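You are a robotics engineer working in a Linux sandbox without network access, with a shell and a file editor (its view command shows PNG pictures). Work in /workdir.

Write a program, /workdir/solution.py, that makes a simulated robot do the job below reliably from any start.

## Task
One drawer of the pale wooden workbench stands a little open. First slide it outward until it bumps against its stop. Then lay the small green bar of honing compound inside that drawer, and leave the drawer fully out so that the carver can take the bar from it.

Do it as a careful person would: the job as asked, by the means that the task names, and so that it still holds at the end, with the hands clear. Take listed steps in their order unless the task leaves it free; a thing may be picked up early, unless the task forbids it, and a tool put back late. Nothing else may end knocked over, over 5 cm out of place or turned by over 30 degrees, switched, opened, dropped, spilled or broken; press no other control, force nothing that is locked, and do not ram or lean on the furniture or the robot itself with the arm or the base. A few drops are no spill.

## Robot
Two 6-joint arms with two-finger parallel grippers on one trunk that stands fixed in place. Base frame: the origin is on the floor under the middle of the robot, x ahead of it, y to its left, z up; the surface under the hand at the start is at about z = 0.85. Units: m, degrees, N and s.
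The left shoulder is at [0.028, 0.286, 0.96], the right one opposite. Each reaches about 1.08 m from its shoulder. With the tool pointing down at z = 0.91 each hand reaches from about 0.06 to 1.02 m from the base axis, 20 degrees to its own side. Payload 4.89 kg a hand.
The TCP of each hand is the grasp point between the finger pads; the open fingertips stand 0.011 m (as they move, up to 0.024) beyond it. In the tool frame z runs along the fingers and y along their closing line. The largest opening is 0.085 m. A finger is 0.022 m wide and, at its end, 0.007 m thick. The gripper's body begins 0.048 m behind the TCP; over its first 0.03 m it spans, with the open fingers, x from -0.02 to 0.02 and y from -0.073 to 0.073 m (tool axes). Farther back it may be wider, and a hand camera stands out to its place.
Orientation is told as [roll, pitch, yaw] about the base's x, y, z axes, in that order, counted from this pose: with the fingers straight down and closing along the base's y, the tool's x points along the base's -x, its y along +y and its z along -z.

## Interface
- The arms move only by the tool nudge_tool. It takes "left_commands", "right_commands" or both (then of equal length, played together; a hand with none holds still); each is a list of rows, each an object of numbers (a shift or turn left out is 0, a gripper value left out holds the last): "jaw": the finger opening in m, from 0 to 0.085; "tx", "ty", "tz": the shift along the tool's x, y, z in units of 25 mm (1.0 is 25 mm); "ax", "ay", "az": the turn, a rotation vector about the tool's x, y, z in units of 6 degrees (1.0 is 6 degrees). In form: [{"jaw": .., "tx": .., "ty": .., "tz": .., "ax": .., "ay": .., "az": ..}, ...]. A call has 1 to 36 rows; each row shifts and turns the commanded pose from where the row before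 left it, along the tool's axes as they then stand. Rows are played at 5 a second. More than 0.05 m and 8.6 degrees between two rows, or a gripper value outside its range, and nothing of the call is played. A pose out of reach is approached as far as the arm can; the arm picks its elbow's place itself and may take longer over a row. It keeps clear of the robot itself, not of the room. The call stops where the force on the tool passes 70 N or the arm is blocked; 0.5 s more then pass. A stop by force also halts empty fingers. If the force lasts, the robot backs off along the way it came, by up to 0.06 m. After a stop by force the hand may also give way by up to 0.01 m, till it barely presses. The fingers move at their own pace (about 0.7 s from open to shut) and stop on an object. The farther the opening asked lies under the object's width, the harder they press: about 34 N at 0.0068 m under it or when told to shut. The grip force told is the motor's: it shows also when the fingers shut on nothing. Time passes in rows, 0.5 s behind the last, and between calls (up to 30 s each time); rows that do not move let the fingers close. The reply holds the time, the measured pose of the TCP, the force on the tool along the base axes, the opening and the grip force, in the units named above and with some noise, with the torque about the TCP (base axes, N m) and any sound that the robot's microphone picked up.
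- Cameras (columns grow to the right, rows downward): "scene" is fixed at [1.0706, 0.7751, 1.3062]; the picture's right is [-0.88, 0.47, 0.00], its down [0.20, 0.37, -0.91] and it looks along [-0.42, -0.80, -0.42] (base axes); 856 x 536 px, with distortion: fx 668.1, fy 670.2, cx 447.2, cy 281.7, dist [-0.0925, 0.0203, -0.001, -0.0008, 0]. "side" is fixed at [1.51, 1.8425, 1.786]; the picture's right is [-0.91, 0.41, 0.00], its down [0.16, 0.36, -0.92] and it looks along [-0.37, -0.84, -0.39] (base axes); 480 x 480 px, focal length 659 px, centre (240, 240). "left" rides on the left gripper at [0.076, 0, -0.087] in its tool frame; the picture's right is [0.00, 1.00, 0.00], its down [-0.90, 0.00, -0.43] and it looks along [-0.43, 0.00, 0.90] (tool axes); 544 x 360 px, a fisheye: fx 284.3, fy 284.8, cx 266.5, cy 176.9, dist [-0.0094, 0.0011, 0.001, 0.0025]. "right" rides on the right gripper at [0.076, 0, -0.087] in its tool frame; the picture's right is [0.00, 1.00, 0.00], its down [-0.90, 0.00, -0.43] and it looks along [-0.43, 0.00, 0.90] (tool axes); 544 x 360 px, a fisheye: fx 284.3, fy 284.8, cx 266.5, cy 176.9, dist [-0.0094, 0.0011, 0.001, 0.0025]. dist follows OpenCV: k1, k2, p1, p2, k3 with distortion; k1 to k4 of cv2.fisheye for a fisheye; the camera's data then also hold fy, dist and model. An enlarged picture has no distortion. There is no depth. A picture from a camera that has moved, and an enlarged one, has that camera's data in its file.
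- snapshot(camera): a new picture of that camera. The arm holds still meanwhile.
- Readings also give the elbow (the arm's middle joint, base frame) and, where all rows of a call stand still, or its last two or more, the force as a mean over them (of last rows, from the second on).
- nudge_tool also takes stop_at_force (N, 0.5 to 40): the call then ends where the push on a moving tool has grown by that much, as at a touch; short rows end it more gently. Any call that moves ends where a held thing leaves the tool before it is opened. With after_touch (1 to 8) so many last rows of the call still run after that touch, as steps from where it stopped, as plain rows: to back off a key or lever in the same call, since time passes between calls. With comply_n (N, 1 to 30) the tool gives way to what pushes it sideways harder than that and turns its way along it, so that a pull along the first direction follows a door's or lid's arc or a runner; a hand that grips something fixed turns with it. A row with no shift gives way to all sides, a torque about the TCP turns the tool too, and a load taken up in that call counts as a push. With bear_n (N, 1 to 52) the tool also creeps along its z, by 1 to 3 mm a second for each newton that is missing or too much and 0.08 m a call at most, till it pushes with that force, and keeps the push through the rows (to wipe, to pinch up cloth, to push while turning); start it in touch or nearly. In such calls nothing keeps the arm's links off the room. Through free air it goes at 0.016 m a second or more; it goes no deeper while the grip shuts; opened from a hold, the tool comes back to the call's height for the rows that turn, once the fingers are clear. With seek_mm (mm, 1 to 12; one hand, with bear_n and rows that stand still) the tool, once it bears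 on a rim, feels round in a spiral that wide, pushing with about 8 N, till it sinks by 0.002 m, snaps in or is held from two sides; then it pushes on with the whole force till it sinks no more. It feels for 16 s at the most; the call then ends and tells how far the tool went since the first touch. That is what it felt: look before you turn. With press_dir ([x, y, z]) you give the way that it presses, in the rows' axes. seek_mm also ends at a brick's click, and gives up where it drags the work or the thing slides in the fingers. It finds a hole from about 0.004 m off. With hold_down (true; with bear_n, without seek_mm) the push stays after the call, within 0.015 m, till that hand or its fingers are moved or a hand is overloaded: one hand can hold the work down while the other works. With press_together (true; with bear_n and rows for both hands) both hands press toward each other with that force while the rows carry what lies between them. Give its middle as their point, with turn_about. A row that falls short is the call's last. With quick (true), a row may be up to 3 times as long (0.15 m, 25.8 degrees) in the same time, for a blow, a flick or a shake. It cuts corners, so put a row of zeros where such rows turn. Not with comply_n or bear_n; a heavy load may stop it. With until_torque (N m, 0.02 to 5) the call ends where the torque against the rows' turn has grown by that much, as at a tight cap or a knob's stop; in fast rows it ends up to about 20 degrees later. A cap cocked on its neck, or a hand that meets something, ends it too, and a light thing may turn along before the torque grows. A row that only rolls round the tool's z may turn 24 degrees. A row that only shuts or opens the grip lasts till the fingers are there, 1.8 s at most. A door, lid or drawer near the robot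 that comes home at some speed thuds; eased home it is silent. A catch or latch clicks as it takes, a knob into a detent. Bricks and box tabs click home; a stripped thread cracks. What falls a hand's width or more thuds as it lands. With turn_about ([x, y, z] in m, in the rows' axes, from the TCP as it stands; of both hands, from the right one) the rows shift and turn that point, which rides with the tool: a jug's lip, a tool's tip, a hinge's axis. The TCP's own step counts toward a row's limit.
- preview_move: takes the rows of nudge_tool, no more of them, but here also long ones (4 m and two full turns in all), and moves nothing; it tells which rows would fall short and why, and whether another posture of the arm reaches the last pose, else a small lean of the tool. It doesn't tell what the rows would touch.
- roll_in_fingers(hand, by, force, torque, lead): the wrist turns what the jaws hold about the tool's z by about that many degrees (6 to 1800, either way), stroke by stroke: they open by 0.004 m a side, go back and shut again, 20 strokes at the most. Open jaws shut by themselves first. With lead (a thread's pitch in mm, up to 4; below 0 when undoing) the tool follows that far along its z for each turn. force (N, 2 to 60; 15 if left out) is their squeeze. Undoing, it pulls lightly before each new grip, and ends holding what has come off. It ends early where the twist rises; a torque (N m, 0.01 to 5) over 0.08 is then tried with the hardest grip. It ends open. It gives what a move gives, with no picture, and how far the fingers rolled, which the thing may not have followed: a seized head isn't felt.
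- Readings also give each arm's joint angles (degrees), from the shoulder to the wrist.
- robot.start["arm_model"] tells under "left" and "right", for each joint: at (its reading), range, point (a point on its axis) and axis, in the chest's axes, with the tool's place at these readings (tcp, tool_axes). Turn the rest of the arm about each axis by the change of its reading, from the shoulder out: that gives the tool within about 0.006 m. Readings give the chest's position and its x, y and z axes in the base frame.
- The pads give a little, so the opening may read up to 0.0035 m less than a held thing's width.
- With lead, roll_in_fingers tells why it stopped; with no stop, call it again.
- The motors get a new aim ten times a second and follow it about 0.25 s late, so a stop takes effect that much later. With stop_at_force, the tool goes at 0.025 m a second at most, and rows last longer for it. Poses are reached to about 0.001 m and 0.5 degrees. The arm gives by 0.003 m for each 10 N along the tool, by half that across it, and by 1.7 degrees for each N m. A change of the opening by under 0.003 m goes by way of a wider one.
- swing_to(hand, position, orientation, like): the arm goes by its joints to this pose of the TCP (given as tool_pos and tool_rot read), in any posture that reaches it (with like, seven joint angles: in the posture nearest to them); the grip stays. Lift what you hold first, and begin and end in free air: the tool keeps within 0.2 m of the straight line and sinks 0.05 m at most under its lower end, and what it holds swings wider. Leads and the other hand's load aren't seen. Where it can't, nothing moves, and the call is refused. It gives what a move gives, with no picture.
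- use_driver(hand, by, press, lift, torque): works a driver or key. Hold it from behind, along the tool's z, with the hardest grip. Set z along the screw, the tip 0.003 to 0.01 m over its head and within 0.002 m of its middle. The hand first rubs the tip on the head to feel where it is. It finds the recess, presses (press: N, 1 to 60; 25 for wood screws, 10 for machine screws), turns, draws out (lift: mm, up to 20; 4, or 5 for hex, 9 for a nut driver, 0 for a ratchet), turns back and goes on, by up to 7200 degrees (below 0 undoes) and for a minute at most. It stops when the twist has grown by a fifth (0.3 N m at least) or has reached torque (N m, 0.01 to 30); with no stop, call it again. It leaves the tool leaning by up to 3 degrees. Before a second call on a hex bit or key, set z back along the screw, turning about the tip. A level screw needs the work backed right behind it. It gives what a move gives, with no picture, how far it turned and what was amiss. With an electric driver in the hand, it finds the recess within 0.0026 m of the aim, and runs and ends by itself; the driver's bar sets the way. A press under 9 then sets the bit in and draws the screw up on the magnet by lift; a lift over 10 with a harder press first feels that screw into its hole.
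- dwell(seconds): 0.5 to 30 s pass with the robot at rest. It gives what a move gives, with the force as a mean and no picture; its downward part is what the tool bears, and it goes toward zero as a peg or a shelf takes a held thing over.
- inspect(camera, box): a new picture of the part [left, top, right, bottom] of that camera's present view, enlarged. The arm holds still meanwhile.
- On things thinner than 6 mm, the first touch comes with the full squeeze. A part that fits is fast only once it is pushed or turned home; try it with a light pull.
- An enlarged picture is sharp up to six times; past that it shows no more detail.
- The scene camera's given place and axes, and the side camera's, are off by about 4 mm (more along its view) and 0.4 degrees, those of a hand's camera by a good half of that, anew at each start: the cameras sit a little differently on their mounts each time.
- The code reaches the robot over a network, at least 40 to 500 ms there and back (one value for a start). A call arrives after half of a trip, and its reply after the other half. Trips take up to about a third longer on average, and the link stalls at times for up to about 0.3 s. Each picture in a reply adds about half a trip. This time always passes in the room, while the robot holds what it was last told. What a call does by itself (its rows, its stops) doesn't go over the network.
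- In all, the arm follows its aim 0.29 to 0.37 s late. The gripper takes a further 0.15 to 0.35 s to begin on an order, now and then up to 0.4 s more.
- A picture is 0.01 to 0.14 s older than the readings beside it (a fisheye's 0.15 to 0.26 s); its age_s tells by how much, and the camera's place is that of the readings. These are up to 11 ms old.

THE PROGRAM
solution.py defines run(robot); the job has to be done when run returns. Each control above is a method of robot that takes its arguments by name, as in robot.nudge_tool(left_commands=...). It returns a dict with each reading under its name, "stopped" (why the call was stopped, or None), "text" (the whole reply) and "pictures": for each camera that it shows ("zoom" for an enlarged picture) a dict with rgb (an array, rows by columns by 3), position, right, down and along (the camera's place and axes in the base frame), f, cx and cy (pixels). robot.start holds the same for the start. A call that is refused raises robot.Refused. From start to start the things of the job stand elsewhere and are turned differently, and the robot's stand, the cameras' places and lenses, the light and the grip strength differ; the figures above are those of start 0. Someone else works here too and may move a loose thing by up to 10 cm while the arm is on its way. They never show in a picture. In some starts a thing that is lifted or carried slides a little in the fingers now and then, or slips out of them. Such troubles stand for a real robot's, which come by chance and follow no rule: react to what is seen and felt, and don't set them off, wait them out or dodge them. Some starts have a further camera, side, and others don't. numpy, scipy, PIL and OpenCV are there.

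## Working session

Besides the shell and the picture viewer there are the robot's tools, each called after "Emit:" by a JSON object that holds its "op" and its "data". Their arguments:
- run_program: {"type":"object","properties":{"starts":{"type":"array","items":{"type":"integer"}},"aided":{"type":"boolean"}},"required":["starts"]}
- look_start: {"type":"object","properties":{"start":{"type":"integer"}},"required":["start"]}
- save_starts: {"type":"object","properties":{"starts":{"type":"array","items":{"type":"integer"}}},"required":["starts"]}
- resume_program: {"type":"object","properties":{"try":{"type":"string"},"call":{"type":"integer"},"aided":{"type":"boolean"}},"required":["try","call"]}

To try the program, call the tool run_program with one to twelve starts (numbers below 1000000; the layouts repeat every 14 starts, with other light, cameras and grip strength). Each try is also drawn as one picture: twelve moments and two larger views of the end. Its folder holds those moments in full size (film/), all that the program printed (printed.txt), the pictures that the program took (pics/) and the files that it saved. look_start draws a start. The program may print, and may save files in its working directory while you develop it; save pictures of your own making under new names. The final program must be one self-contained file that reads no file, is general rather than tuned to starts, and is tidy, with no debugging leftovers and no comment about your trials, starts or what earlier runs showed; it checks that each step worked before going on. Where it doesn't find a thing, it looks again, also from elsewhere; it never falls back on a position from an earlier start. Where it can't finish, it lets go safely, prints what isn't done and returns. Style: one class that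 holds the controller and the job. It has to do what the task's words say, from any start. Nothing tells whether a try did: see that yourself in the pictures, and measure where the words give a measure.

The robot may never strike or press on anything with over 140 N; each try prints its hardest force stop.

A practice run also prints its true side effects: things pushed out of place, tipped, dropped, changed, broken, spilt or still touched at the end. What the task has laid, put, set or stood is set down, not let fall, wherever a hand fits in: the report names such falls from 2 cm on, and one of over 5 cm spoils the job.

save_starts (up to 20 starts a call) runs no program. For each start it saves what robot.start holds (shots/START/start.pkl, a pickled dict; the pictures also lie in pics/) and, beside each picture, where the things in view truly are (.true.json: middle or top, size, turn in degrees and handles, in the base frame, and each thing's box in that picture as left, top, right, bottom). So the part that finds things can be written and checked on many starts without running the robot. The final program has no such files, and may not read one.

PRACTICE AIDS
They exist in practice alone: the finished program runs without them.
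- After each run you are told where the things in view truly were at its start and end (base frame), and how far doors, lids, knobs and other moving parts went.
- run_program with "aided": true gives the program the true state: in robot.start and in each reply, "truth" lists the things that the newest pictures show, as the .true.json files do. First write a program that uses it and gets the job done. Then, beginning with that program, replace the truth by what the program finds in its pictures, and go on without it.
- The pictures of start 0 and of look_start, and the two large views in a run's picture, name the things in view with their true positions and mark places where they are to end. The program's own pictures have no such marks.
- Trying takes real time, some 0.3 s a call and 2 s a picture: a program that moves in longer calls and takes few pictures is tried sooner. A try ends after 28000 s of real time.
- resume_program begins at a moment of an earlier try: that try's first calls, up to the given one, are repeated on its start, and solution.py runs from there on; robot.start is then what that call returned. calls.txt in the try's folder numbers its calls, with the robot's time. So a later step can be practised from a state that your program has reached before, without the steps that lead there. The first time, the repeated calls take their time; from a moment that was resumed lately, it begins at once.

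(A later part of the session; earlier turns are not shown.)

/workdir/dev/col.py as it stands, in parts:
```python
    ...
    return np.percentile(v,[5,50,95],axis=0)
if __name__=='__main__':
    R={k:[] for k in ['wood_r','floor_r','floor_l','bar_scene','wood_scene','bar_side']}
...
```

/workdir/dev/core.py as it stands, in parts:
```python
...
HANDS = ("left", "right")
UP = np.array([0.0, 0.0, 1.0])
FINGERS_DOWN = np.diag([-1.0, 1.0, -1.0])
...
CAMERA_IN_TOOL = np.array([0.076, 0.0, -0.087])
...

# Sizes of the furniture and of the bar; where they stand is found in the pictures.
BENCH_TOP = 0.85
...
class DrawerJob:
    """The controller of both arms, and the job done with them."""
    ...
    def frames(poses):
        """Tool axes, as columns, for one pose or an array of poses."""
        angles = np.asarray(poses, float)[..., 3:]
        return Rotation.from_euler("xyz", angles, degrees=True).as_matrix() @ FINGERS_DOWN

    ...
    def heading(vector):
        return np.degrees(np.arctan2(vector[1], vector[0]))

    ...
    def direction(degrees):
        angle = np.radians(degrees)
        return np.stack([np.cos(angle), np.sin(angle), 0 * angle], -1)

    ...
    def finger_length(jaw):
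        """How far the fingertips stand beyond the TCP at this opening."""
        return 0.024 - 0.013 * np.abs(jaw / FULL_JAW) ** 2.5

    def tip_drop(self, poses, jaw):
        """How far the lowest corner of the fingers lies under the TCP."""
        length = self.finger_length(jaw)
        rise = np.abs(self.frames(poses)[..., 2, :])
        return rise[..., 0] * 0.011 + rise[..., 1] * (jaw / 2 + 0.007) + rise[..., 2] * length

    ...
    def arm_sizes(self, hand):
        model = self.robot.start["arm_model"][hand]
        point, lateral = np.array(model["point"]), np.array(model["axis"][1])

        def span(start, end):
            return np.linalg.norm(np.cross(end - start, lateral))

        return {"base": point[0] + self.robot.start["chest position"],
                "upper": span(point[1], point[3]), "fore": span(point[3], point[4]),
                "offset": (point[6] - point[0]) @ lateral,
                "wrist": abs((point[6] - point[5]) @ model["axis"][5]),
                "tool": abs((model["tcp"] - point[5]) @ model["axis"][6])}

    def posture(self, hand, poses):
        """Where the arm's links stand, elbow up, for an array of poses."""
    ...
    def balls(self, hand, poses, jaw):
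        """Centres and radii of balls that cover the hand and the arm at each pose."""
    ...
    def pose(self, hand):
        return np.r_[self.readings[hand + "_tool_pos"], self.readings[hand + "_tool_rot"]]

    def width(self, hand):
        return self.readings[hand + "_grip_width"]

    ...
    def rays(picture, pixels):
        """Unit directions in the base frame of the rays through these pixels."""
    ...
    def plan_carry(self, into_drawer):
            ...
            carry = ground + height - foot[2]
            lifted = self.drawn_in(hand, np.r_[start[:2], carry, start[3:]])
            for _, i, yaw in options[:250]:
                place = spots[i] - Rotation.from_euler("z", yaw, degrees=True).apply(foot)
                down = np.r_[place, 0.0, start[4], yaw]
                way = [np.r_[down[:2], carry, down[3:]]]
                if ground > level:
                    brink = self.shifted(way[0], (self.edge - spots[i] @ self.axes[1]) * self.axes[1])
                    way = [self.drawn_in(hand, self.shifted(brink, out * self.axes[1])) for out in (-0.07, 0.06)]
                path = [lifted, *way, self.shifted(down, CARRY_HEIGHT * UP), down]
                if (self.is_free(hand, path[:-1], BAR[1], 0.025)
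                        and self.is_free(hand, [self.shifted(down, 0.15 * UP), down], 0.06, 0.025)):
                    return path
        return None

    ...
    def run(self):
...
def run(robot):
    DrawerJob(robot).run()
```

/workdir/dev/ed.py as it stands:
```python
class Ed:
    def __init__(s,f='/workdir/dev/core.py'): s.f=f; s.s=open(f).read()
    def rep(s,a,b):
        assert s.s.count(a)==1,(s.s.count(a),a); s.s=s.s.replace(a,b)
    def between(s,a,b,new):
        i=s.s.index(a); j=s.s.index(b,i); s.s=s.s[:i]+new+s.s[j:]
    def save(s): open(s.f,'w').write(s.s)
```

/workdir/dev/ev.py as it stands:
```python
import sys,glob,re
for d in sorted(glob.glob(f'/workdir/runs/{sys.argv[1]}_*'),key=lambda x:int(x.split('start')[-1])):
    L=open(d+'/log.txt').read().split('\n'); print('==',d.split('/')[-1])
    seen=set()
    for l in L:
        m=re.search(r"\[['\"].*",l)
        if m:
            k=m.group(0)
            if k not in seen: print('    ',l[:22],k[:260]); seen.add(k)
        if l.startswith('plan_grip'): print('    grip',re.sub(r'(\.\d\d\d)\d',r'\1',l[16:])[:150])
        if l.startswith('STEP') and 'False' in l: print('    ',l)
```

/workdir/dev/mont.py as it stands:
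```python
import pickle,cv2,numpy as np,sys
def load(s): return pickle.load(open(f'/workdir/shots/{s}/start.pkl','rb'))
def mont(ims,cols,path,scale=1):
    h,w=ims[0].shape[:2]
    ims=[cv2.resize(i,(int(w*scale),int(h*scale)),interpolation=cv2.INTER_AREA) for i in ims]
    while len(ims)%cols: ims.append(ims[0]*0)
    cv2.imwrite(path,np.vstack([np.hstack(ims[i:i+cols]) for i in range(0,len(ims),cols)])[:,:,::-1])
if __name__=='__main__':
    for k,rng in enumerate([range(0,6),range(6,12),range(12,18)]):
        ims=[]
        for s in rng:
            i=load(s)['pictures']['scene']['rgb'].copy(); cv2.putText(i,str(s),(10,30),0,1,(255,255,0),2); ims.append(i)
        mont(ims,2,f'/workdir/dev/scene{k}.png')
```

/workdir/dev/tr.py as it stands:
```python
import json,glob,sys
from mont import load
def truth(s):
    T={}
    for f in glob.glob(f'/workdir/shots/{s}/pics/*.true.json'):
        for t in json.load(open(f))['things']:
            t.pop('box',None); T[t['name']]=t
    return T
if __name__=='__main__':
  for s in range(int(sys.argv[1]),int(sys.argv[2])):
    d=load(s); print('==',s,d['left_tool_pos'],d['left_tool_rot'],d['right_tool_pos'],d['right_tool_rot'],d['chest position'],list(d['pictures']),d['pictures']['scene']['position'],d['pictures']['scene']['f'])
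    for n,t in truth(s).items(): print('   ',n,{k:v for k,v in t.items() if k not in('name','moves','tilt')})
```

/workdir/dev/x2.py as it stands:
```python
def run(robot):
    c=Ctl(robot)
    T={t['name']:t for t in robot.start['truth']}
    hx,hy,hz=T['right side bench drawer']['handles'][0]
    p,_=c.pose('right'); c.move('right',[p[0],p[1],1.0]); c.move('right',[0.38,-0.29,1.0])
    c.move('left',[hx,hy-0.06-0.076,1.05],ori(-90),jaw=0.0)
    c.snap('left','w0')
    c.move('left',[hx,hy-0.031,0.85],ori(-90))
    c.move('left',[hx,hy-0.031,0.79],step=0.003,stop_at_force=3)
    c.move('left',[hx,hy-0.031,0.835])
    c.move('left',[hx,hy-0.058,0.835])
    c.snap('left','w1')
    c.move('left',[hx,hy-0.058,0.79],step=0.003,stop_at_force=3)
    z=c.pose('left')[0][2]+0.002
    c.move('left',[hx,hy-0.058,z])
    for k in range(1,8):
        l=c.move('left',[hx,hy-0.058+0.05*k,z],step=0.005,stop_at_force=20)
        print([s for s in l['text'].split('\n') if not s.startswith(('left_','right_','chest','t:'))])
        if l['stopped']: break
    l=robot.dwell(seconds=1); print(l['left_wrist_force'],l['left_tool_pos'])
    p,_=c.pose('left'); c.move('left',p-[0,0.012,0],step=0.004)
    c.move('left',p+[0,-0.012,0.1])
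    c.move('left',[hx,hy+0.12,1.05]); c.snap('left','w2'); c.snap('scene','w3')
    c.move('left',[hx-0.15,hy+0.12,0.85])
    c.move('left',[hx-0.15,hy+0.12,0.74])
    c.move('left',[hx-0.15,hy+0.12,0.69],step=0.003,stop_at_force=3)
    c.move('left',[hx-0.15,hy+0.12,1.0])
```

Emit:
{"op": "run_program", "data": {"starts": [14,15,16,17,18,19,21,22,23,25,26,27]}}

```text
start 14: the program ran to its end; ended at 184 s after 85 calls; force stops 0; side effects: none; picture: runs/012_start14/film.png
truly, at the start (base frame, m): right side bench drawer middle [0.727, -0.188, 0.711], slid to 0.12 (shut 0.0, open 0.385); honing compound bar middle [0.903, -0.231, 0.861], turned -173.0 degrees; right side bench drawer inside top [0.727, -0.242, 0.691], turned 180.0 degrees; tape measure middle [0.727, -0.242, 0.724], turned 180.0 degrees; hand brush middle [0.85, -0.53, 0.889], turned -2.0 degrees
truly, at the end (base frame, m): right side bench drawer middle [0.728, 0.077, 0.711], slid to 0.385 (shut 0.0, open 0.385); honing compound bar middle [0.551, 0.089, 0.702], turned -180.0 degrees; right side bench drawer inside top [0.728, 0.023, 0.691], turned 180.0 degrees
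truly, parts that move: right side bench drawer slides from 0 (shut) to 385 (open) mm: 120 at the start, 120 to 385 on the way, 385 at the end
The drawer came up against its stop, 0.324 m out from the bench.
TEST slip at [ 0.646 -0.174  0.912  0.1   -0.3    2.5  ]
Trouble: the held thing left the tool.
TEST slip at [ 0.65  -0.17   0.911 -0.5    0.2    2.6  ]
Trouble: the held thing left the tool.
Done: the drawer is fully out and the bar lies in it.

start 15: the program ran to its end; ended at 174 s after 79 calls; force stops 0; side effects: none; picture: runs/012_start15/film.png
truly, at the start (base frame, m): right side bench drawer middle [0.677, -0.238, 0.711], slid to 0.12 (shut 0.0, open 0.385); honing compound bar middle [0.962, -0.401, 0.861], turned 94.0 degrees; right side bench drawer inside top [0.677, -0.292, 0.691], turned 180.0 degrees; hand brush middle [0.8, -0.58, 0.889], turned -2.0 degrees; tape measure middle [0.677, -0.292, 0.724], turned 180.0 degrees
truly, at the end (base frame, m): right side bench drawer middle [0.678, 0.027, 0.711], slid to 0.385 (shut 0.0, open 0.385); honing compound bar middle [0.498, 0.04, 0.702], turned 180.0 degrees; right side bench drawer inside top [0.677, -0.027, 0.691], turned 180.0 degrees
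truly, parts that move: right side bench drawer slides from 0 (shut) to 385 (open) mm: 120 at the start, 120 to 385 on the way, 385 at the end
The drawer came up against its stop, 0.329 m out from the bench.
TEST slip at [ 0.499 -0.2    0.914  0.     0.    -0.4  ]
Trouble: the held thing left the tool.
TEST slip at [ 0.523 -0.206  0.901 -0.2   -0.3   -3.1  ]
Trouble: the held thing left the tool.
Done: the drawer is fully out and the bar lies in it.

start 16: the program ran to its end; ended at 183 s after 88 calls; force stops 0; side effects: none; picture: runs/012_start16/film.png
truly, at the start (base frame, m): right side bench drawer middle [0.777, -0.188, 0.711], slid to 0.12 (shut 0.0, open 0.385); honing compound bar middle [1.019, -0.39, 0.861], turned -166.0 degrees; right side bench drawer inside top [0.777, -0.242, 0.691], turned 180.0 degrees
truly, at the end (base frame, m): right side bench drawer middle [0.778, 0.077, 0.711], slid to 0.385 (shut 0.0, open 0.385); honing compound bar middle [0.602, 0.089, 0.702], turned -180.0 degrees; right side bench drawer inside top [0.778, 0.023, 0.691], turned 180.0 degrees
truly, parts that move: right side bench drawer slides from 0 (shut) to 385 (open) mm: 120 at the start, 120 to 385 on the way, 385 at the end
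The drawer came up against its stop, 0.327 m out from the bench.
TEST slip at [  0.766  -0.238   0.913   0.2   -15.2     4.9  ]
Trouble: the held thing left the tool.
TEST slip at [ 0.598 -0.12   0.912  0.1    0.     0.2  ]
Trouble: the held thing left the tool.
Done: the drawer is fully out and the bar lies in it.

start 17: the program ran to its end; ended at 222 s after 103 calls; force stops 0; side effects: compound was dropped, not set down; honing compound bar was let fall 11 cm into its place; picture: runs/012_start17/film.png
truly, at the start (base frame, m): right side bench drawer middle [0.647, 0.382, 0.711], slid to 0.12 (shut 0.0, open 0.385); honing compound bar middle [0.896, 0.345, 0.861], turned 132.0 degrees; right side bench drawer inside top [0.685, 0.344, 0.691], turned -135.0 degrees
truly, at the end (base frame, m): right side bench drawer middle [0.539, 0.49, 0.711], slid to 0.2723 (shut 0.0, open 0.385); honing compound bar middle [0.606, 0.626, 0.702], turned -180.0 degrees; right side bench drawer inside top [0.578, 0.451, 0.691], turned -135.0 degrees; tape measure middle [0.578, 0.451, 0.724], turned -135.0 degrees
truly, parts that move: right side bench drawer slides from 0 (shut) to 385 (open) mm: 120 at the start, 120 to 272.6 on the way, 272.3 at the end
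The drawer came up against the robot's trunk, 0.216 m out from the bench.
TEST slip at [  0.661   0.569   0.992   0.      0.3   -89.9  ]
Trouble: the held thing left the tool.
TEST slip at [  0.606   0.623   0.792  -0.1     0.6   -90.   ]
Trouble: the held thing left the tool.
Not done: the robot's trunk keeps the drawer from its stop.

start 18: the program ran to its end; ended at 191 s after 81 calls; force stops 0; side effects: none; picture: runs/012_start18/film.png
truly, at the start (base frame, m): right side bench drawer middle [0.777, -0.188, 0.711], slid to 0.12 (shut 0.0, open 0.385); honing compound bar middle [0.921, -0.173, 0.861], turned 20.0 degrees; right side bench drawer inside top [0.777, -0.242, 0.691], turned 180.0 degrees; tape measure middle [0.777, -0.242, 0.724], turned 180.0 degrees
truly, at the end (base frame, m): right side bench drawer middle [0.778, 0.077, 0.711], slid to 0.385 (shut 0.0, open 0.385); honing compound bar middle [0.601, 0.087, 0.702], turned 0.0 degrees; right side bench drawer inside top [0.778, 0.023, 0.691], turned 180.0 degrees
truly, parts that move: right side bench drawer slides from 0 (shut) to 385 (open) mm: 120 at the start, 120 to 385 on the way, 385 at the end
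The drawer came up against its stop, 0.332 m out from the bench.
TEST slip at [ 0.92  -0.172  0.9    0.     0.1   20.2  ]
Trouble: the held thing left the tool.
TEST slip at [ 0.87  -0.17   0.911 -0.1    0.2   19.1  ]
Trouble: the held thing left the tool.
Done: the drawer is fully out and the bar lies in it.

start 19: the program ran to its end; ended at 214 s after 81 calls; force stops 0; side effects: none; picture: runs/012_start19/film.png
truly, at the start (base frame, m): right side bench drawer middle [0.677, -0.188, 0.711], slid to 0.12 (shut 0.0, open 0.385); honing compound bar middle [0.911, -0.343, 0.861], turned 109.0 degrees; right side bench drawer inside top [0.677, -0.242, 0.691], turned 180.0 degrees
truly, at the end (base frame, m): right side bench drawer middle [0.678, 0.077, 0.711], slid to 0.385 (shut 0.0, open 0.385); honing compound bar middle [0.496, 0.087, 0.702], turned -180.0 degrees; right side bench drawer inside top [0.678, 0.023, 0.691], turned 180.0 degrees
truly, parts that move: right side bench drawer slides from 0 (shut) to 385 (open) mm: 120 at the start, 120 to 385 on the way, 385 at the end
The drawer came up against its stop, 0.328 m out from the bench.
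TEST slip at [ 0.555 -0.162  0.911  0.3   -0.1   -5.5  ]
Trouble: the held thing left the tool.
TEST slip at [  0.596  -0.187   0.901   0.     -0.2   -13.3  ]
Trouble: the held thing left the tool.
Done: the drawer is fully out and the bar lies in it.

start 21: the program ran to its end; ended at 218 s after 97 calls; force stops 0; side effects: none; picture: runs/012_start21/film.png
truly, at the start (base frame, m): right side bench drawer middle [0.728, -0.137, 0.711], slid to 0.12 (shut 0.0, open 0.385); honing compound bar middle [1.032, -0.167, 0.861], turned -13.0 degrees; right side bench drawer inside top [0.728, -0.192, 0.691], turned -180.0 degrees
truly, at the end (base frame, m): right side bench drawer middle [0.728, 0.128, 0.711], slid to 0.385 (shut 0.0, open 0.385); honing compound bar middle [0.544, 0.137, 0.702], turned 0.0 degrees; right side bench drawer inside top [0.728, 0.073, 0.691], turned -180.0 degrees
truly, parts that move: right side bench drawer slides from 0 (shut) to 385 (open) mm: 120 at the start, 120 to 385 on the way, 385 at the end
The drawer came up against its stop, 0.327 m out from the bench.
TEST slip at [  0.842  -0.187   0.902   0.2    -0.2   -12.9  ]
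Trouble: the held thing left the tool.
TEST slip at [  0.842  -0.186   0.902  -0.1     0.    -13.   ]
Trouble: the held thing left the tool.
Done: the drawer is fully out and the bar lies in it.

start 22: the program ran to its end; ended at 177 s after 82 calls; force stops 0; side effects: none; picture: runs/012_start22/film.png
truly, at the start (base frame, m): right side bench drawer middle [0.678, -0.187, 0.711], slid to 0.12 (shut 0.0, open 0.385); honing compound bar middle [0.839, -0.383, 0.861], turned -55.0 degrees; right side bench drawer inside top [0.678, -0.242, 0.691], turned -180.0 degrees
truly, at the end (base frame, m): right side bench drawer middle [0.678, 0.078, 0.711], slid to 0.385 (shut 0.0, open 0.385); honing compound bar middle [0.511, 0.085, 0.702], turned 0.0 degrees; right side bench drawer inside top [0.678, 0.023, 0.691], turned -180.0 degrees
truly, parts that move: right side bench drawer slides from 0 (shut) to 385 (open) mm: 120 at the start, 120 to 385 on the way, 385 at the end
The drawer came up against its stop, 0.332 m out from the bench.
TEST slip at [  0.834  -0.388   0.9    -0.1     0.1   -54.7  ]
Trouble: the held thing left the tool.
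TEST slip at [  0.766  -0.343   0.91    0.     -0.3   -43.5  ]
Trouble: the held thing left the tool.
Done: the drawer is fully out and the bar lies in it.

start 23: the program ran to its end; ended at 203 s after 94 calls; force stops 0; side effects: none; picture: runs/012_start23/film.png
truly, at the start (base frame, m): right side bench drawer middle [0.678, -0.187, 0.711], slid to 0.12 (shut 0.0, open 0.385); honing compound bar middle [0.931, -0.172, 0.861], turned 155.0 degrees; right side bench drawer inside top [0.678, -0.242, 0.691], turned -180.0 degrees; tape measure middle [0.678, -0.242, 0.724], turned -180.0 degrees
truly, at the end (base frame, m): right side bench drawer middle [0.678, 0.078, 0.711], slid to 0.385 (shut 0.0, open 0.385); honing compound bar middle [0.499, 0.086, 0.702], turned 180.0 degrees; right side bench drawer inside top [0.678, 0.023, 0.691], turned -180.0 degrees
truly, parts that move: right side bench drawer slides from 0 (shut) to 385 (open) mm: 120 at the start, 120 to 385 on the way, 385 at the end
The drawer came up against its stop, 0.329 m out from the bench.
TEST slip at [ 0.494 -0.124  0.911  0.    -4.9    0.   ]
Trouble: the held thing left the tool.
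TEST slip at [ 0.498 -0.039  0.912  0.1    0.1   -0.3  ]
Trouble: the held thing left the tool.
Done: the drawer is fully out and the bar lies in it.

start 25: the program ran to its end; ended at 182 s after 87 calls; force stops 0; side effects: none; picture: runs/012_start25/film.png
truly, at the start (base frame, m): right side bench drawer middle [0.727, -0.188, 0.711], slid to 0.12 (shut 0.0, open 0.385); honing compound bar middle [1.032, -0.387, 0.861], turned -38.0 degrees; right side bench drawer inside top [0.727, -0.242, 0.691], turned 180.0 degrees
truly, at the end (base frame, m): right side bench drawer middle [0.728, 0.077, 0.711], slid to 0.385 (shut 0.0, open 0.385); honing compound bar middle [0.548, 0.091, 0.702], turned 0.0 degrees; right side bench drawer inside top [0.728, 0.023, 0.691], turned 180.0 degrees
truly, parts that move: right side bench drawer slides from 0 (shut) to 385 (open) mm: 120 at the start, 120 to 385 on the way, 385 at the end
The drawer came up against its stop, 0.323 m out from the bench.
TEST slip at [  0.673  -0.144   0.912   0.2   -25.2   -44.9  ]
Trouble: the held thing left the tool.
TEST slip at [ 0.621 -0.084  0.91   0.1    0.1    0.   ]
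Trouble: the held thing left the tool.
Done: the drawer is fully out and the bar lies in it.

start 26: the program ran to its end; ended at 198 s after 87 calls; force stops 0; side effects: none; picture: runs/012_start26/film.png
truly, at the start (base frame, m): right side bench drawer middle [0.727, -0.238, 0.711], slid to 0.12 (shut 0.0, open 0.385); honing compound bar middle [0.966, -0.374, 0.861], turned -70.0 degrees; right side bench drawer inside top [0.727, -0.292, 0.691], turned 180.0 degrees; tape measure middle [0.727, -0.292, 0.724], turned 180.0 degrees
truly, at the end (base frame, m): right side bench drawer middle [0.728, 0.027, 0.711], slid to 0.385 (shut 0.0, open 0.385); honing compound bar middle [0.571, 0.036, 0.702], turned -1.0 degrees; right side bench drawer inside top [0.727, -0.027, 0.691], turned 180.0 degrees
truly, parts that move: right side bench drawer slides from 0 (shut) to 385 (open) mm: 120 at the start, 120 to 385 on the way, 385 at the end
The drawer came up against its stop, 0.329 m out from the bench.
TEST slip at [ 0.568 -0.159  0.911 -0.1   -9.8    0.   ]
Trouble: the held thing left the tool.
TEST slip at [ 0.572 -0.138  0.911  0.1   -0.2   -0.2  ]
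Trouble: the held thing left the tool.
Done: the drawer is fully out and the bar lies in it.

start 27: the program ran to its end; ended at 188 s after 86 calls; force stops 0; side effects: none; picture: runs/012_start27/film.png
truly, at the start (base frame, m): right side bench drawer middle [0.777, -0.188, 0.711], slid to 0.12 (shut 0.0, open 0.385); honing compound bar middle [1.069, -0.135, 0.861], turned -154.0 degrees; tape measure middle [0.777, -0.242, 0.724], turned 180.0 degrees
truly, at the end (base frame, m): right side bench drawer middle [0.778, 0.077, 0.711], slid to 0.385 (shut 0.0, open 0.385); honing compound bar middle [0.595, 0.087, 0.702], turned -180.0 degrees; right side bench drawer inside top [0.778, 0.023, 0.691], turned 180.0 degrees
truly, parts that move: right side bench drawer slides from 0 (shut) to 385 (open) mm: 120 at the start, 120 to 385 on the way, 385 at the end
The drawer came up against its stop, 0.332 m out from the bench.
TEST slip at [  0.834  -0.216   0.911  -0.1   -40.3    27.1  ]
Trouble: the held thing left the tool.
TEST slip at [ 0.641 -0.157  0.91   0.    -0.4    4.9  ]
Trouble: the held thing left the tool.
Done: the drawer is fully out and the bar lies in it.
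```

```bash
cd /workdir; python dev/ev.py 012 | grep -v "grip\|STEP attempt"; grep -n "plan_carry\|clutter\|plan_grip\|snap" runs/012_start17/log.txt | cut -c1-330; for d in runs/01[12]*; do grep -H plan_carry $d/log.txt | grep -E "None|0\.9[89]" | cut -c1-150; done
```

```text
== 012_start14
== 012_start15
== 012_start16
== 012_start17
       t 84.0 left 8  [0.66 ['heard: thud']
== 012_start18
== 012_start19
== 012_start21
== 012_start22
== 012_start23
       t 117.5 right 9  [0. ['heard: thud']
== 012_start25
== 012_start26
== 012_start27
1:snap 1 left
2:snap 2 right
7:snap 3 left
10:snap 4 left
28:snap 5 left
30:snap 6 scene
32:plan_grip ({foot:[0.9027, 0.3383, 0.85], heading:131.3857, misfit:0.0027}) -> (left, [0.9027, 0.3383, 0.8676, 0.0, 0.0, -48.6143], 0.0640) cpu 0.1
35:snap 7 left
36:clutter 4 [0.1039, -0.4887, 0.85] [0.1139, -0.4787, 0.85]
38:plan_grip ({foot:[0.8962, 0.3458, 0.85], heading:132.0321, misfit:0.0004}) -> (left, [0.8962, 0.3458, 0.8676, 0.0, 0.0, -47.9679], 0.0640) cpu 0.1
41:snap 8 left
47:plan_carry () -> ([0.8968, 0.3461, 0.9918, -0.2, 0.1, -47.7], [0.7186, 0.5134, 0.9918, 0.0, 0.1, -89.8114], [0.6264, 0.605, 0.9918, 0.0, 0.1, -89.8114], [0.6051, 0.6262, 0.7519, 0.0, 0.1, -89.8114], [0.6051, 0.6262, 0.7169, 0.0, 0.1, -89.8114]) cpu 0.4
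50:snap 9 left
51:clutter 4 [0.1039, -0.4887, 0.85] [0.1139, -0.4787, 0.85]
57:snap 10 scene
59:plan_grip ({foot:[0.6895, 0.5428, 0.85], heading:95.3403, misfit:0.0021}) -> (left, [0.6895, 0.5428, 0.8676, 0.0, 0.0, -84.6597], 0.0640) cpu 0.1
62:snap 11 left
63:clutter 4 [0.1039, -0.4887, 0.85] [0.1139, -0.4787, 0.85]
65:plan_grip ({foot:[0.6847, 0.546, 0.85], heading:92.8384, misfit:0.0005}) -> (left, [0.6847, 0.546, 0.8676, 0.0, 0.0, -87.1616], 0.0640) cpu 0.1
68:snap 12 left
74:plan_carry () -> ([0.684, 0.547, 0.991, -0.1, 0.1, -87.0], [0.7167, 0.5134, 0.991, 0.0, 0.1, -89.8114], [0.6244, 0.605, 0.991, 0.0, 0.1, -89.8114], [0.6032, 0.6262, 0.7512, 0.0, 0.1, -89.8114], [0.6032, 0.6262, 0.7162, 0.0, 0.1, -89.8114]) cpu 0.4
77:snap 13 left
78:clutter 4 [0.1039, -0.4887, 0.85] [0.1139, -0.4787, 0.85]
86:snap 14 scene
88:plan_grip ({foot:[0.6215, 0.6076, 0.6901], heading:81.0071, misfit:0.0064}) -> (left, [0.6221, 0.611, 0.7104, 0.0, -20.0, -98.9929], 0.0640) cpu 0.4
91:snap 15 left
92:clutter 4 [0.1039, -0.4887, 0.85] [0.1139, -0.4787, 0.85]
94:plan_grip ({foot:[0.6094, 0.6179, 0.6901], heading:85.8381, misfit:0.0006}) -> (left, [0.6095, 0.6188, 0.7086, 0.0, -5.0, -94.1619], 0.0640) cpu 0.1
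97:snap 16 left
103:plan_carry () -> None cpu 0.4
104:plan_carry () -> ([0.61, 0.6205, 0.9118, 0.1, -5.1, -94.0], [0.7464, 0.4864, 0.9118, 0.0, -5.1, -94.0], [0.7464, 0.4864, 0.9118, 0.0, -5.1, -94.0], [0.7464, 0.4864, 0.8768, 0.0, -5.1, -94.0]) cpu 0.0
107:snap 17 left
108:clutter 4 [0.1039, -0.4887, 0.85] [0.1139, -0.4787, 0.85]
114:snap 18 scene
116:plan_grip ({foot:[0.7517, 0.4814, 0.85], heading:89.3412, misfit:0.0021}) -> (left, [0.7517, 0.4814, 0.8676, 0.0, 0.0, -90.6588], 0.0640) cpu 0.1
119:snap 19 left
120:clutter 4 [0.1039, -0.4887, 0.85] [0.1139, -0.4787, 0.85]
122:plan_grip ({foot:[0.7464, 0.4866, 0.85], heading:85.9565, misfit:0.0004}) -> (left, [0.7464, 0.4866, 0.8676, 0.0, 0.0, -94.0435], 0.0640) cpu 0.1
125:snap 20 left
131:plan_carry () -> ([0.7474, 0.4868, 0.9908, -0.4, 0.0, -94.1], [0.7178, 0.5136, 0.9908, 0.0, 0.0, 0.1886], [0.6256, 0.6052, 0.9908, 0.0, 0.0, 0.1886], [0.6043, 0.6264, 0.751, 0.0, 0.0, 0.1886], [0.6043, 0.6264, 0.716, 0.0, 0.0, 0.1886]) cpu 0.4
134:snap 21 left
135:clutter 4 [0.1039, -0.4887, 0.85] [0.1139, -0.4787, 0.85]
143:snap 22 left
145:clutter 4 [0.1039, -0.4887, 0.85] [0.1139, -0.4787, 0.85]
runs/011_start11/log.txt:plan_carry () -> ([0.9889, -0.3171, 0.9137, 0.0, -9.9, -7.2], [0.5625, -0.1461, 0.9137, 0.0, -9.9, -0.1671], [0.5632, 0.0887,
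runs/011_start7/log.txt:plan_carry () -> ([0.9875, -0.2434, 0.9142, 0.1, -14.9, 0.7], [0.5639, -0.0967, 0.9142, 0.0, -14.9, -0.0543], [0.5642, 0.1379,
runs/012_start17/log.txt:plan_carry () -> ([0.8968, 0.3461, 0.9918, -0.2, 0.1, -47.7], [0.7186, 0.5134, 0.9918, 0.0, 0.1, -89.8114], [0.6264, 0.605, 0
runs/012_start17/log.txt:plan_carry () -> ([0.684, 0.547, 0.991, -0.1, 0.1, -87.0], [0.7167, 0.5134, 0.991, 0.0, 0.1, -89.8114], [0.6244, 0.605, 0.991
runs/012_start17/log.txt:plan_carry () -> None cpu 0.4
runs/012_start17/log.txt:plan_carry () -> ([0.7474, 0.4868, 0.9908, -0.4, 0.0, -94.1], [0.7178, 0.5136, 0.9908, 0.0, 0.0, 0.1886], [0.6256, 0.6052, 0.
```

```bash
cd /workdir/dev; python - <<'EOF'
from ed import Ed
e=Ed()
e.rep("for out in (-0.07, 0.06)]","for out in (-0.07, 0.085)]")
e.save()
from col import *
for s in range(14):
    d=load(s); print(s,d['left_tool_pos'],d['left_tool_rot'],d['right_tool_pos'],d['right_tool_rot'],truth(s)['right side bench drawer']['handles'][0][:2],np.round(d['pictures']['scene']['position'],2))
print({k:v for k,v in load(0)['pictures']['left'].items() if k!='rgb'})
EOF
cat > mock.py <<'EOF'
import sys,copy; sys.path.insert(0,'.')
from core import *
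from col import load
WOOD=np.array([.8,.62,.45]); 
class Mock:
    Refused=ValueError
    def __init__(s,ang,centre,bar,hands):
        s.n=DrawerJob.direction(np.array(float(ang))); s.A=np.array([np.cross(s.n,UP),s.n,UP]); s.c=np.r_[centre,0.]
        s.f=0.064; s.bar=np.r_[s.c+np.r_[bar[:2],0.85]@s.A,ang+bar[2]]; s.held=None; s.notes=[]; s.calls=0
        s.P={h:np.r_[p,0,0,0.] for h,p in zip(HANDS,hands)}; s.J={h:0.085 for h in HANDS}
        s.start=copy.deepcopy(load(0)); s.start['pictures'].pop('side',None); s.start.update(s.read()); s.j=DrawerJob(s); s.cams=s.start['pictures']; s.gap=9
    def read(s,stopped=None):
        r={'stopped':stopped}
        for h in HANDS: r.update({h+'_tool_pos':s.P[h][:3].tolist(),h+'_tool_rot':s.P[h][3:].tolist(),h+'_grip_width':s.J[h]})
        return r
    def b(s,p): return (p-s.c)@s.A.T
    def boxes(s):
        f=s.f
        return [([-.47,-.6,.8],[1.3,0,.85],WOOD),([-.45,-.58,0],[-.37,-.056,.8],.7*WOOD),([.37,-.58,.66],[1.25,-.056,.8],.7*WOOD),
          ([-.36,f-.018,.66],[.36,f,.796],WOOD),([-.345,f-.43,.68],[.345,f-.018,.691],.9*WOOD),([-.35,f-.43,.68],[-.335,f-.018,.77],WOOD),([.335,f-.43,.68],[.35,f-.018,.77],WOOD),
          ([-.03,f-.215,.691],[.03,f-.185,.757],np.array([.05,.05,.08])),([-5,-5,0],[5,-.62,3],np.array([.6,.6,.58])),([-9,-9,-1],[9,9,0],np.array([.5,.15,.08])),([-.25,-.62,1.38],[1.2,-.385,1.4],np.array([.7,.7,.7]))]
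    def snapshot(s,camera):
        p=dict(s.cams[camera])
        if camera in HANDS:
            F=DrawerJob.frames(s.P[camera]); p.update(position=s.P[camera][:3]+F@CAMERA_IN_TOOL,right=F@[0,1,0],down=F@[-.902,0,-.431],along=F@[-.431,0,.902])
        else:
            pos=s.c+np.array([.35,.95,1.31])@s.A; al=s.c+np.array([0,-.1,.8])@s.A-pos; al/=np.linalg.norm(al); r=np.cross(al,UP); r/=np.linalg.norm(r); p.update(position=pos,along=al,right=r,down=np.cross(al,r))
        H,W=p['rgb'].shape[:2]; R=DrawerJob.rays(p,np.stack(np.meshgrid(np.arange(W),np.arange(H)),-1)).astype(np.float32)
        T=np.full(len(R),1e9); C=np.zeros((len(R),3)); Rz=Rotation.from_euler('z',s.bar[3],degrees=True).as_matrix().T
        items=[(s.A,s.c,*b) for b in s.boxes()]+[(Rz,s.bar[:3],[-.045,-.015,0],[.045,.015,.022],np.array([.2,.42,.2])),(np.eye(3),np.zeros(3),[-.1,-.55,.74],[.16,.55,.797],np.array([.1,.1,.1]))]
        for A,c,lo,hi,col in items:
            o=A@(p['position']-c); d=R@A.T+1e-9; t1=(lo-o)/d; t2=(hi-o)/d; tn=np.minimum(t1,t2); t=tn.max(1); hit=(t<np.maximum(t1,t2).min(1))&(t>0)&(t<T)
            T[hit]=t[hit]; C[hit]=col*np.where(tn[hit].argmax(1)==2,1,.75)[:,None]
        X=s.b(p['position']+T[:,None]*R); C[(X[:,2]<.79)&(X[:,2]>.1)&(X[:,1]<.045)]*=.65
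        p['rgb']=(255*np.clip(C+np.random.normal(0,.01,C.shape),0,1)).astype(np.uint8).reshape(H,W,3); return {'pictures':{camera:p}}
    def ground(s,p):
        q=s.b(p); return max([hi[2] for lo,hi,_ in s.boxes()[:8] if lo[0]<q[0]<hi[0] and lo[1]-.003<q[1]<hi[1]+.003 and hi[2]<q[2]+.03]+[0])
    def dwell(s,seconds): return s.read()
    def note(s,t):
        if t not in s.notes: s.notes.append(t)
    def nudge_tool(s,stop_at_force=None,**k):
        (key,rows),=k.items(); h=key.split('_')[0]; o=HANDS[1-HANDS.index(h)]; s.calls+=1; j=s.j
        for r in rows:
            if 'jaw' in r:
                near=np.linalg.norm(s.P[h][:3]-s.bar[:3])<.055
                if r['jaw']<.03 and near: s.held=(h,s.bar-s.P[h][[0,1,2,5]],s.P[h][5]); s.J[h]=.03
                else:
                    s.J[h]=r['jaw']
                    if s.held and s.held[0]==h: s.held=None; g=s.ground(s.bar[:3]); (s.bar[2]-g>.005) and s.note('fall'); s.bar[2]=g
            sh=.025*np.array([r.get(a,0) for a in('tx','ty','tz')]); tu=6*np.array([r.get(a,0) for a in('ax','ay','az')])
            if np.linalg.norm(sh)>.05 or np.linalg.norm(tu)>8.6: raise ValueError('row too long')
            F=j.frames(s.P[h]); new=np.r_[s.P[h][:3]+F@sh,Rotation.from_matrix(F@Rotation.from_rotvec(tu,degrees=True).as_matrix()@FINGERS_DOWN).as_euler('xyz',degrees=True)]
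            ps=j.posture(h,new[None])
            if not .2<ps['stretch'][0]<.815: s.note(f'{h} out of reach {ps["stretch"][0]:.2f}'); return s.read()
            if ps['twist'][0]>160: s.note(f'{h} twist')
            tip=new[:3]+j.frames(new)[:,2]*j.finger_length(s.J[h]); tip[2]=new[2]-j.tip_drop(new,s.J[h]); q=s.b(tip); old=s.b(s.P[h][:3])
            if abs(q[0])<.33 and .77<q[2]<.794 and old[1]<s.f-.018 and s.J[h]<.01 and q[1]+.025>s.f:
                if q[1]+.025>.329: s.f=.329; return s.read('force')
                s.f=q[1]+.025
            elif tip[2]<s.ground(tip):
                if not stop_at_force: s.note('unguarded touch')
                return s.read('force')
            if s.held and s.held[0]==h:
                nb=np.r_[new[:3]+Rotation.from_euler('z',new[5]-s.held[2],degrees=True).apply(s.held[1][:3]),new[5]+s.held[1][3]]
                if nb[2]<s.ground(nb[:3])-.002 and new[2]<s.P[h][2]: return s.read('force')
                s.bar=nb
            s.P[h]=new
            (c1,r1),(c2,r2)=[j.balls(x,s.P[x][None],s.J[x]) for x in(h,o)]
            ex=lambda c,r,x:(np.vstack([c[0],np.linspace(c[0,-1],j.arms[x]['base'],6)-.13*np.sign(j.arms[x]['offset'])*j.direction(j.heading(c[0,-1]-j.arms[x]['base'])+90)*-1*0]),np.r_[r,[.07]*6])
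            (c1,r1),(c2,r2)=ex(c1,r1,h),ex(c2,r2,o)
            s.gap=min(s.gap,(np.linalg.norm(c1[:,None]-c2,axis=-1)-r1[:,None]-r2).min())
            if (np.linalg.norm(c1[:,:2],axis=1)-r1).min()<.04: s.note('near mast')
            if ((np.linalg.norm(c1-np.clip(c1,[-.1,-.55,.74],[.16,.55,.797]),axis=1)-r1)<0).any(): s.note('beam')
            cb=s.b(c1)
            for i,(lo,hi,_) in enumerate(s.boxes()):
                g=np.linalg.norm(cb-np.clip(cb,lo,hi),axis=1)-r1
                if g.min()<-.002: s.note(f'{h} ball{g.argmin()} box{i}')
        return s.read()
def trial(a):
    import io,contextlib
    ang,seed=a; rng=np.random.default_rng(seed+ang*100)
    for _ in range(20000):
        c=np.array([rng.uniform(.5,.85),rng.uniform(-.4,.4)]); n=DrawerJob.direction(np.array(float(ang))); u=np.cross(n,UP)
        bar=np.array([rng.uniform(.15,.32),rng.uniform(-.28,-.03),rng.uniform(0,180)])
        pts=np.array([c+a*u[:2]+o*n[:2] for a in np.linspace(-.36,.36,20) for o in (.329,.2)]+[c+a*u[:2]+o*n[:2] for a in np.linspace(-.47,1.3,40) for o in np.linspace(-.6,0,9)])
        w=c+bar[0]*u[:2]+bar[1]*n[:2]
        if (np.abs(pts)<[.19,.6]).all(1).any() or min(np.hypot(*(w-[.06,y])) for y in(-.42,.42))>1.03: continue
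        if min((np.array([0,y])-c)@n[:2] for y in(-.55,.55))<-.55: continue
        break
    else: return f'{ang} no layout'
    hands=[np.array([rng.uniform(.4,.62),y*rng.uniform(.12,.35),rng.uniform(1.03,1.1)]) for y in(1,-1)]
    m=Mock(ang,c,bar,hands); out=io.StringIO()
    with contextlib.redirect_stdout(out): run(m)
    q=m.b(m.bar[:3]); ok=m.f>.325 and q[2]<.7 and q[2]>.68
    return f"{ang} {seed} c={c.round(2)} {'OK ' if ok else 'BAD'} calls {m.calls} gap {m.gap:.2f} {m.notes} {sorted(set(l for l in out.getvalue().splitlines() if l.startswith(('Trouble','Not'))))}"
if __name__=='__main__':
    import multiprocessing as mp
    with mp.Pool(4) as P:
        for r in P.imap(trial,[(a,k) for a in map(int,sys.argv[1].split(',')) for k in range(int(sys.argv[2]))]): print(r,flush=True)
EOF
OMP_NUM_THREADS=1 timeout 550 python mock.py 90,135,180,225 6
```

```text
0 [0.5349, 0.1671, 1.0488] [0.0, 0.0, 0.0] [0.6091, -0.2838, 1.0901] [0.0, 0.0, 0.0] [0.728, 0.01] [1.07 0.78 1.31]
1 [0.5383, 0.156, 1.1134] [0.0, 0.0, 0.0] [0.4924, -0.2675, 1.0667] [0.2, 0.1, 0.0] [0.677, -0.04] [1.42 0.51 1.19]
2 [0.5414, 0.1451, 1.1253] [0.0, 0.0, 0.0] [0.4982, -0.2569, 1.1034] [0.0, 0.0, 0.0] [0.778, 0.01] [1.57 0.5  1.11]
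3 [0.4772, 0.5174, 1.0753] [0.0, 0.0, 0.0] [0.471, 0.0545, 1.1029] [0.0, 0.0, 0.0] [0.507, 0.522] [0.59 1.44 1.13]
4 [0.492, 0.2686, 1.1493] [0.0, 0.0, 0.0] [0.5096, -0.2329, 1.1087] [0.0, 0.0, 0.0] [0.778, 0.01] [0.93 0.79 1.4 ]
5 [0.5201, 0.2089, 1.144] [0.0, 0.0, 0.0] [0.5687, -0.2451, 1.0832] [0.0, 0.0, 0.0] [0.678, 0.01] [0.51 1.35 1.94]
6 [0.6505, 0.1986, 1.0624] [0.0, 0.0, 0.0] [0.509, -0.2342, 1.1266] [0.1, 0.0, 0.0] [0.778, 0.01] [0.66 1.05 1.66]
7 [0.618, 0.2902, 1.0499] [0.0, 0.0, 0.0] [0.5245, -0.1981, 1.1463] [0.0, 0.0, 0.0] [0.728, 0.06] [1.8  0.67 1.31]
8 [0.5946, 0.2242, 1.0863] [0.0, 0.0, 0.0] [0.5319, -0.2829, 1.0841] [0.0, 0.0, 0.0] [0.678, 0.01] [1.82 0.55 1.27]
9 [0.4906, 0.2709, 1.1262] [0.0, 0.0, 0.0] [0.5319, -0.1759, 1.1187] [0.1, -0.1, -0.1] [0.678, 0.01] [1.22 0.66 1.33]
10 [0.5467, 0.124, 1.0793] [0.0, 0.0, 0.0] [0.5777, -0.2807, 1.1111] [0.0, 0.0, 0.0] [0.677, -0.04] [1.48 0.46 1.09]
11 [0.5279, 0.1886, 1.1495] [0.0, 0.0, 0.0] [0.6777, -0.3141, 1.0703] [0.0, 0.0, 0.0] [0.728, 0.01] [1.42 0.57 1.23]
12 [0.5293, 0.1848, 1.1046] [0.0, 0.0, 0.0] [0.469, -0.3069, 1.0999] [0.0, 0.0, 0.0] [0.728, -0.04] [0.92 0.7  1.48]
13 [0.6871, 0.3516, 1.0753] [0.0, 0.0, 0.0] [0.4997, -0.2539, 1.1402] [0.0, 0.0, 0.0] [0.778, 0.01] [0.97 0.83 1.43]
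{'position': array([0.459 , 0.1674, 1.1364]), 'right': array([1.4e-03, 1.0e+00, 3.0e-04]), 'down': array([ 0.9021, -0.0013,  0.4314]), 'along': array([ 4.314e-01, -3.000e-04, -9.021e-01]), 'f': 284.3, 'cx': 266.5, 'cy': 176.9, 'fy': 284.8, 'dist': array([-0.0094,  0.0011,  0.001 ,  0.0025]), 'model': 'fisheye', 'age_s': 0.231}
90 0 c=[ 0.73 -0.11] OK  calls 38 gap 0.22 [] []
90 1 c=[ 0.81 -0.28] BAD calls 141 gap 0.19 [] ['Not done: the drawer is not at its stop; the bar was not laid in the drawer.', 'Trouble: no drawer that stands open was found.']
90 2 c=[ 0.82 -0.16] OK  calls 39 gap 0.24 [] []
90 3 c=[ 0.8  -0.23] OK  calls 59 gap 0.25 [] []
90 4 c=[ 0.75 -0.34] BAD calls 141 gap 0.19 [] ['Not done: the drawer is not at its stop; the bar was not laid in the drawer.', 'Trouble: no drawer that stands open was found.']
90 5 c=[ 0.75 -0.21] OK  calls 53 gap 0.22 [] []
135 0 c=[0.73 0.05] OK  calls 37 gap 0.20 [] []
135 1 c=[ 0.79 -0.38] BAD calls 141 gap 0.19 [] ['Not done: the drawer is not at its stop; the bar was not laid in the drawer.', 'Trouble: no drawer that stands open was found.']
135 2 c=[0.73 0.01] BAD calls 33 gap 0.30 [] ['Not done: the bar was not laid in the drawer.', 'Trouble: no free way into the drawer was found.']
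135 3 c=[ 0.8  -0.33] BAD calls 141 gap 0.19 [] ['Not done: the drawer is not at its stop; the bar was not laid in the drawer.', 'Trouble: no drawer that stands open was found.']
135 4 c=[ 0.76 -0.19] BAD calls 141 gap 0.19 [] ['Not done: the drawer is not at its stop; the bar was not laid in the drawer.', 'Trouble: no drawer that stands open was found.']
135 5 c=[ 0.79 -0.33] BAD calls 141 gap 0.19 [] ['Not done: the drawer is not at its stop; the bar was not laid in the drawer.', 'Trouble: no drawer that stands open was found.']
180 0 c=[0.72 0.29] BAD calls 141 gap 0.19 [] ['Not done: the drawer is not at its stop; the bar was not laid in the drawer.', 'Trouble: no drawer that stands open was found.']
180 1 c=[ 0.63 -0.34] OK  calls 49 gap -0.09 [] []
180 2 c=[ 0.68 -0.38] OK  calls 45 gap -0.06 [] []
180 3 c=[0.54 0.29] OK  calls 37 gap -0.08 [] []
180 4 c=[ 0.81 -0.34] BAD calls 141 gap 0.19 [] ['Not done: the drawer is not at its stop; the bar was not laid in the drawer.', 'Trouble: no drawer that stands open was found.']
180 5 c=[ 0.63 -0.23] OK  calls 51 gap -0.08 [] []
225 0 c=[0.78 0.08] BAD calls 141 gap 0.19 [] ['Not done: the drawer is not at its stop; the bar was not laid in the drawer.', 'Trouble: no drawer that stands open was found.']
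225 1 c=[0.83 0.17] BAD calls 141 gap 0.19 [] ['Not done: the drawer is not at its stop; the bar was not laid in the drawer.', 'Trouble: no drawer that stands open was found.']
225 2 c=[0.76 0.22] BAD calls 141 gap 0.19 [] ['Not done: the drawer is not at its stop; the bar was not laid in the drawer.', 'Trouble: no drawer that stands open was found.']
225 3 c=[0.79 0.24] BAD calls 141 gap 0.19 [] ['Not done: the drawer is not at its stop; the bar was not laid in the drawer.', 'Trouble: no drawer that stands open was found.']
225 4 c=[0.75 0.2 ] BAD calls 141 gap 0.19 [] ['Not done: the drawer is not at its stop; the bar was not laid in the drawer.', 'Trouble: no drawer that stands open was found.']
225 5 c=[0.84 0.03] OK  calls 39 gap 0.33 [] []
```

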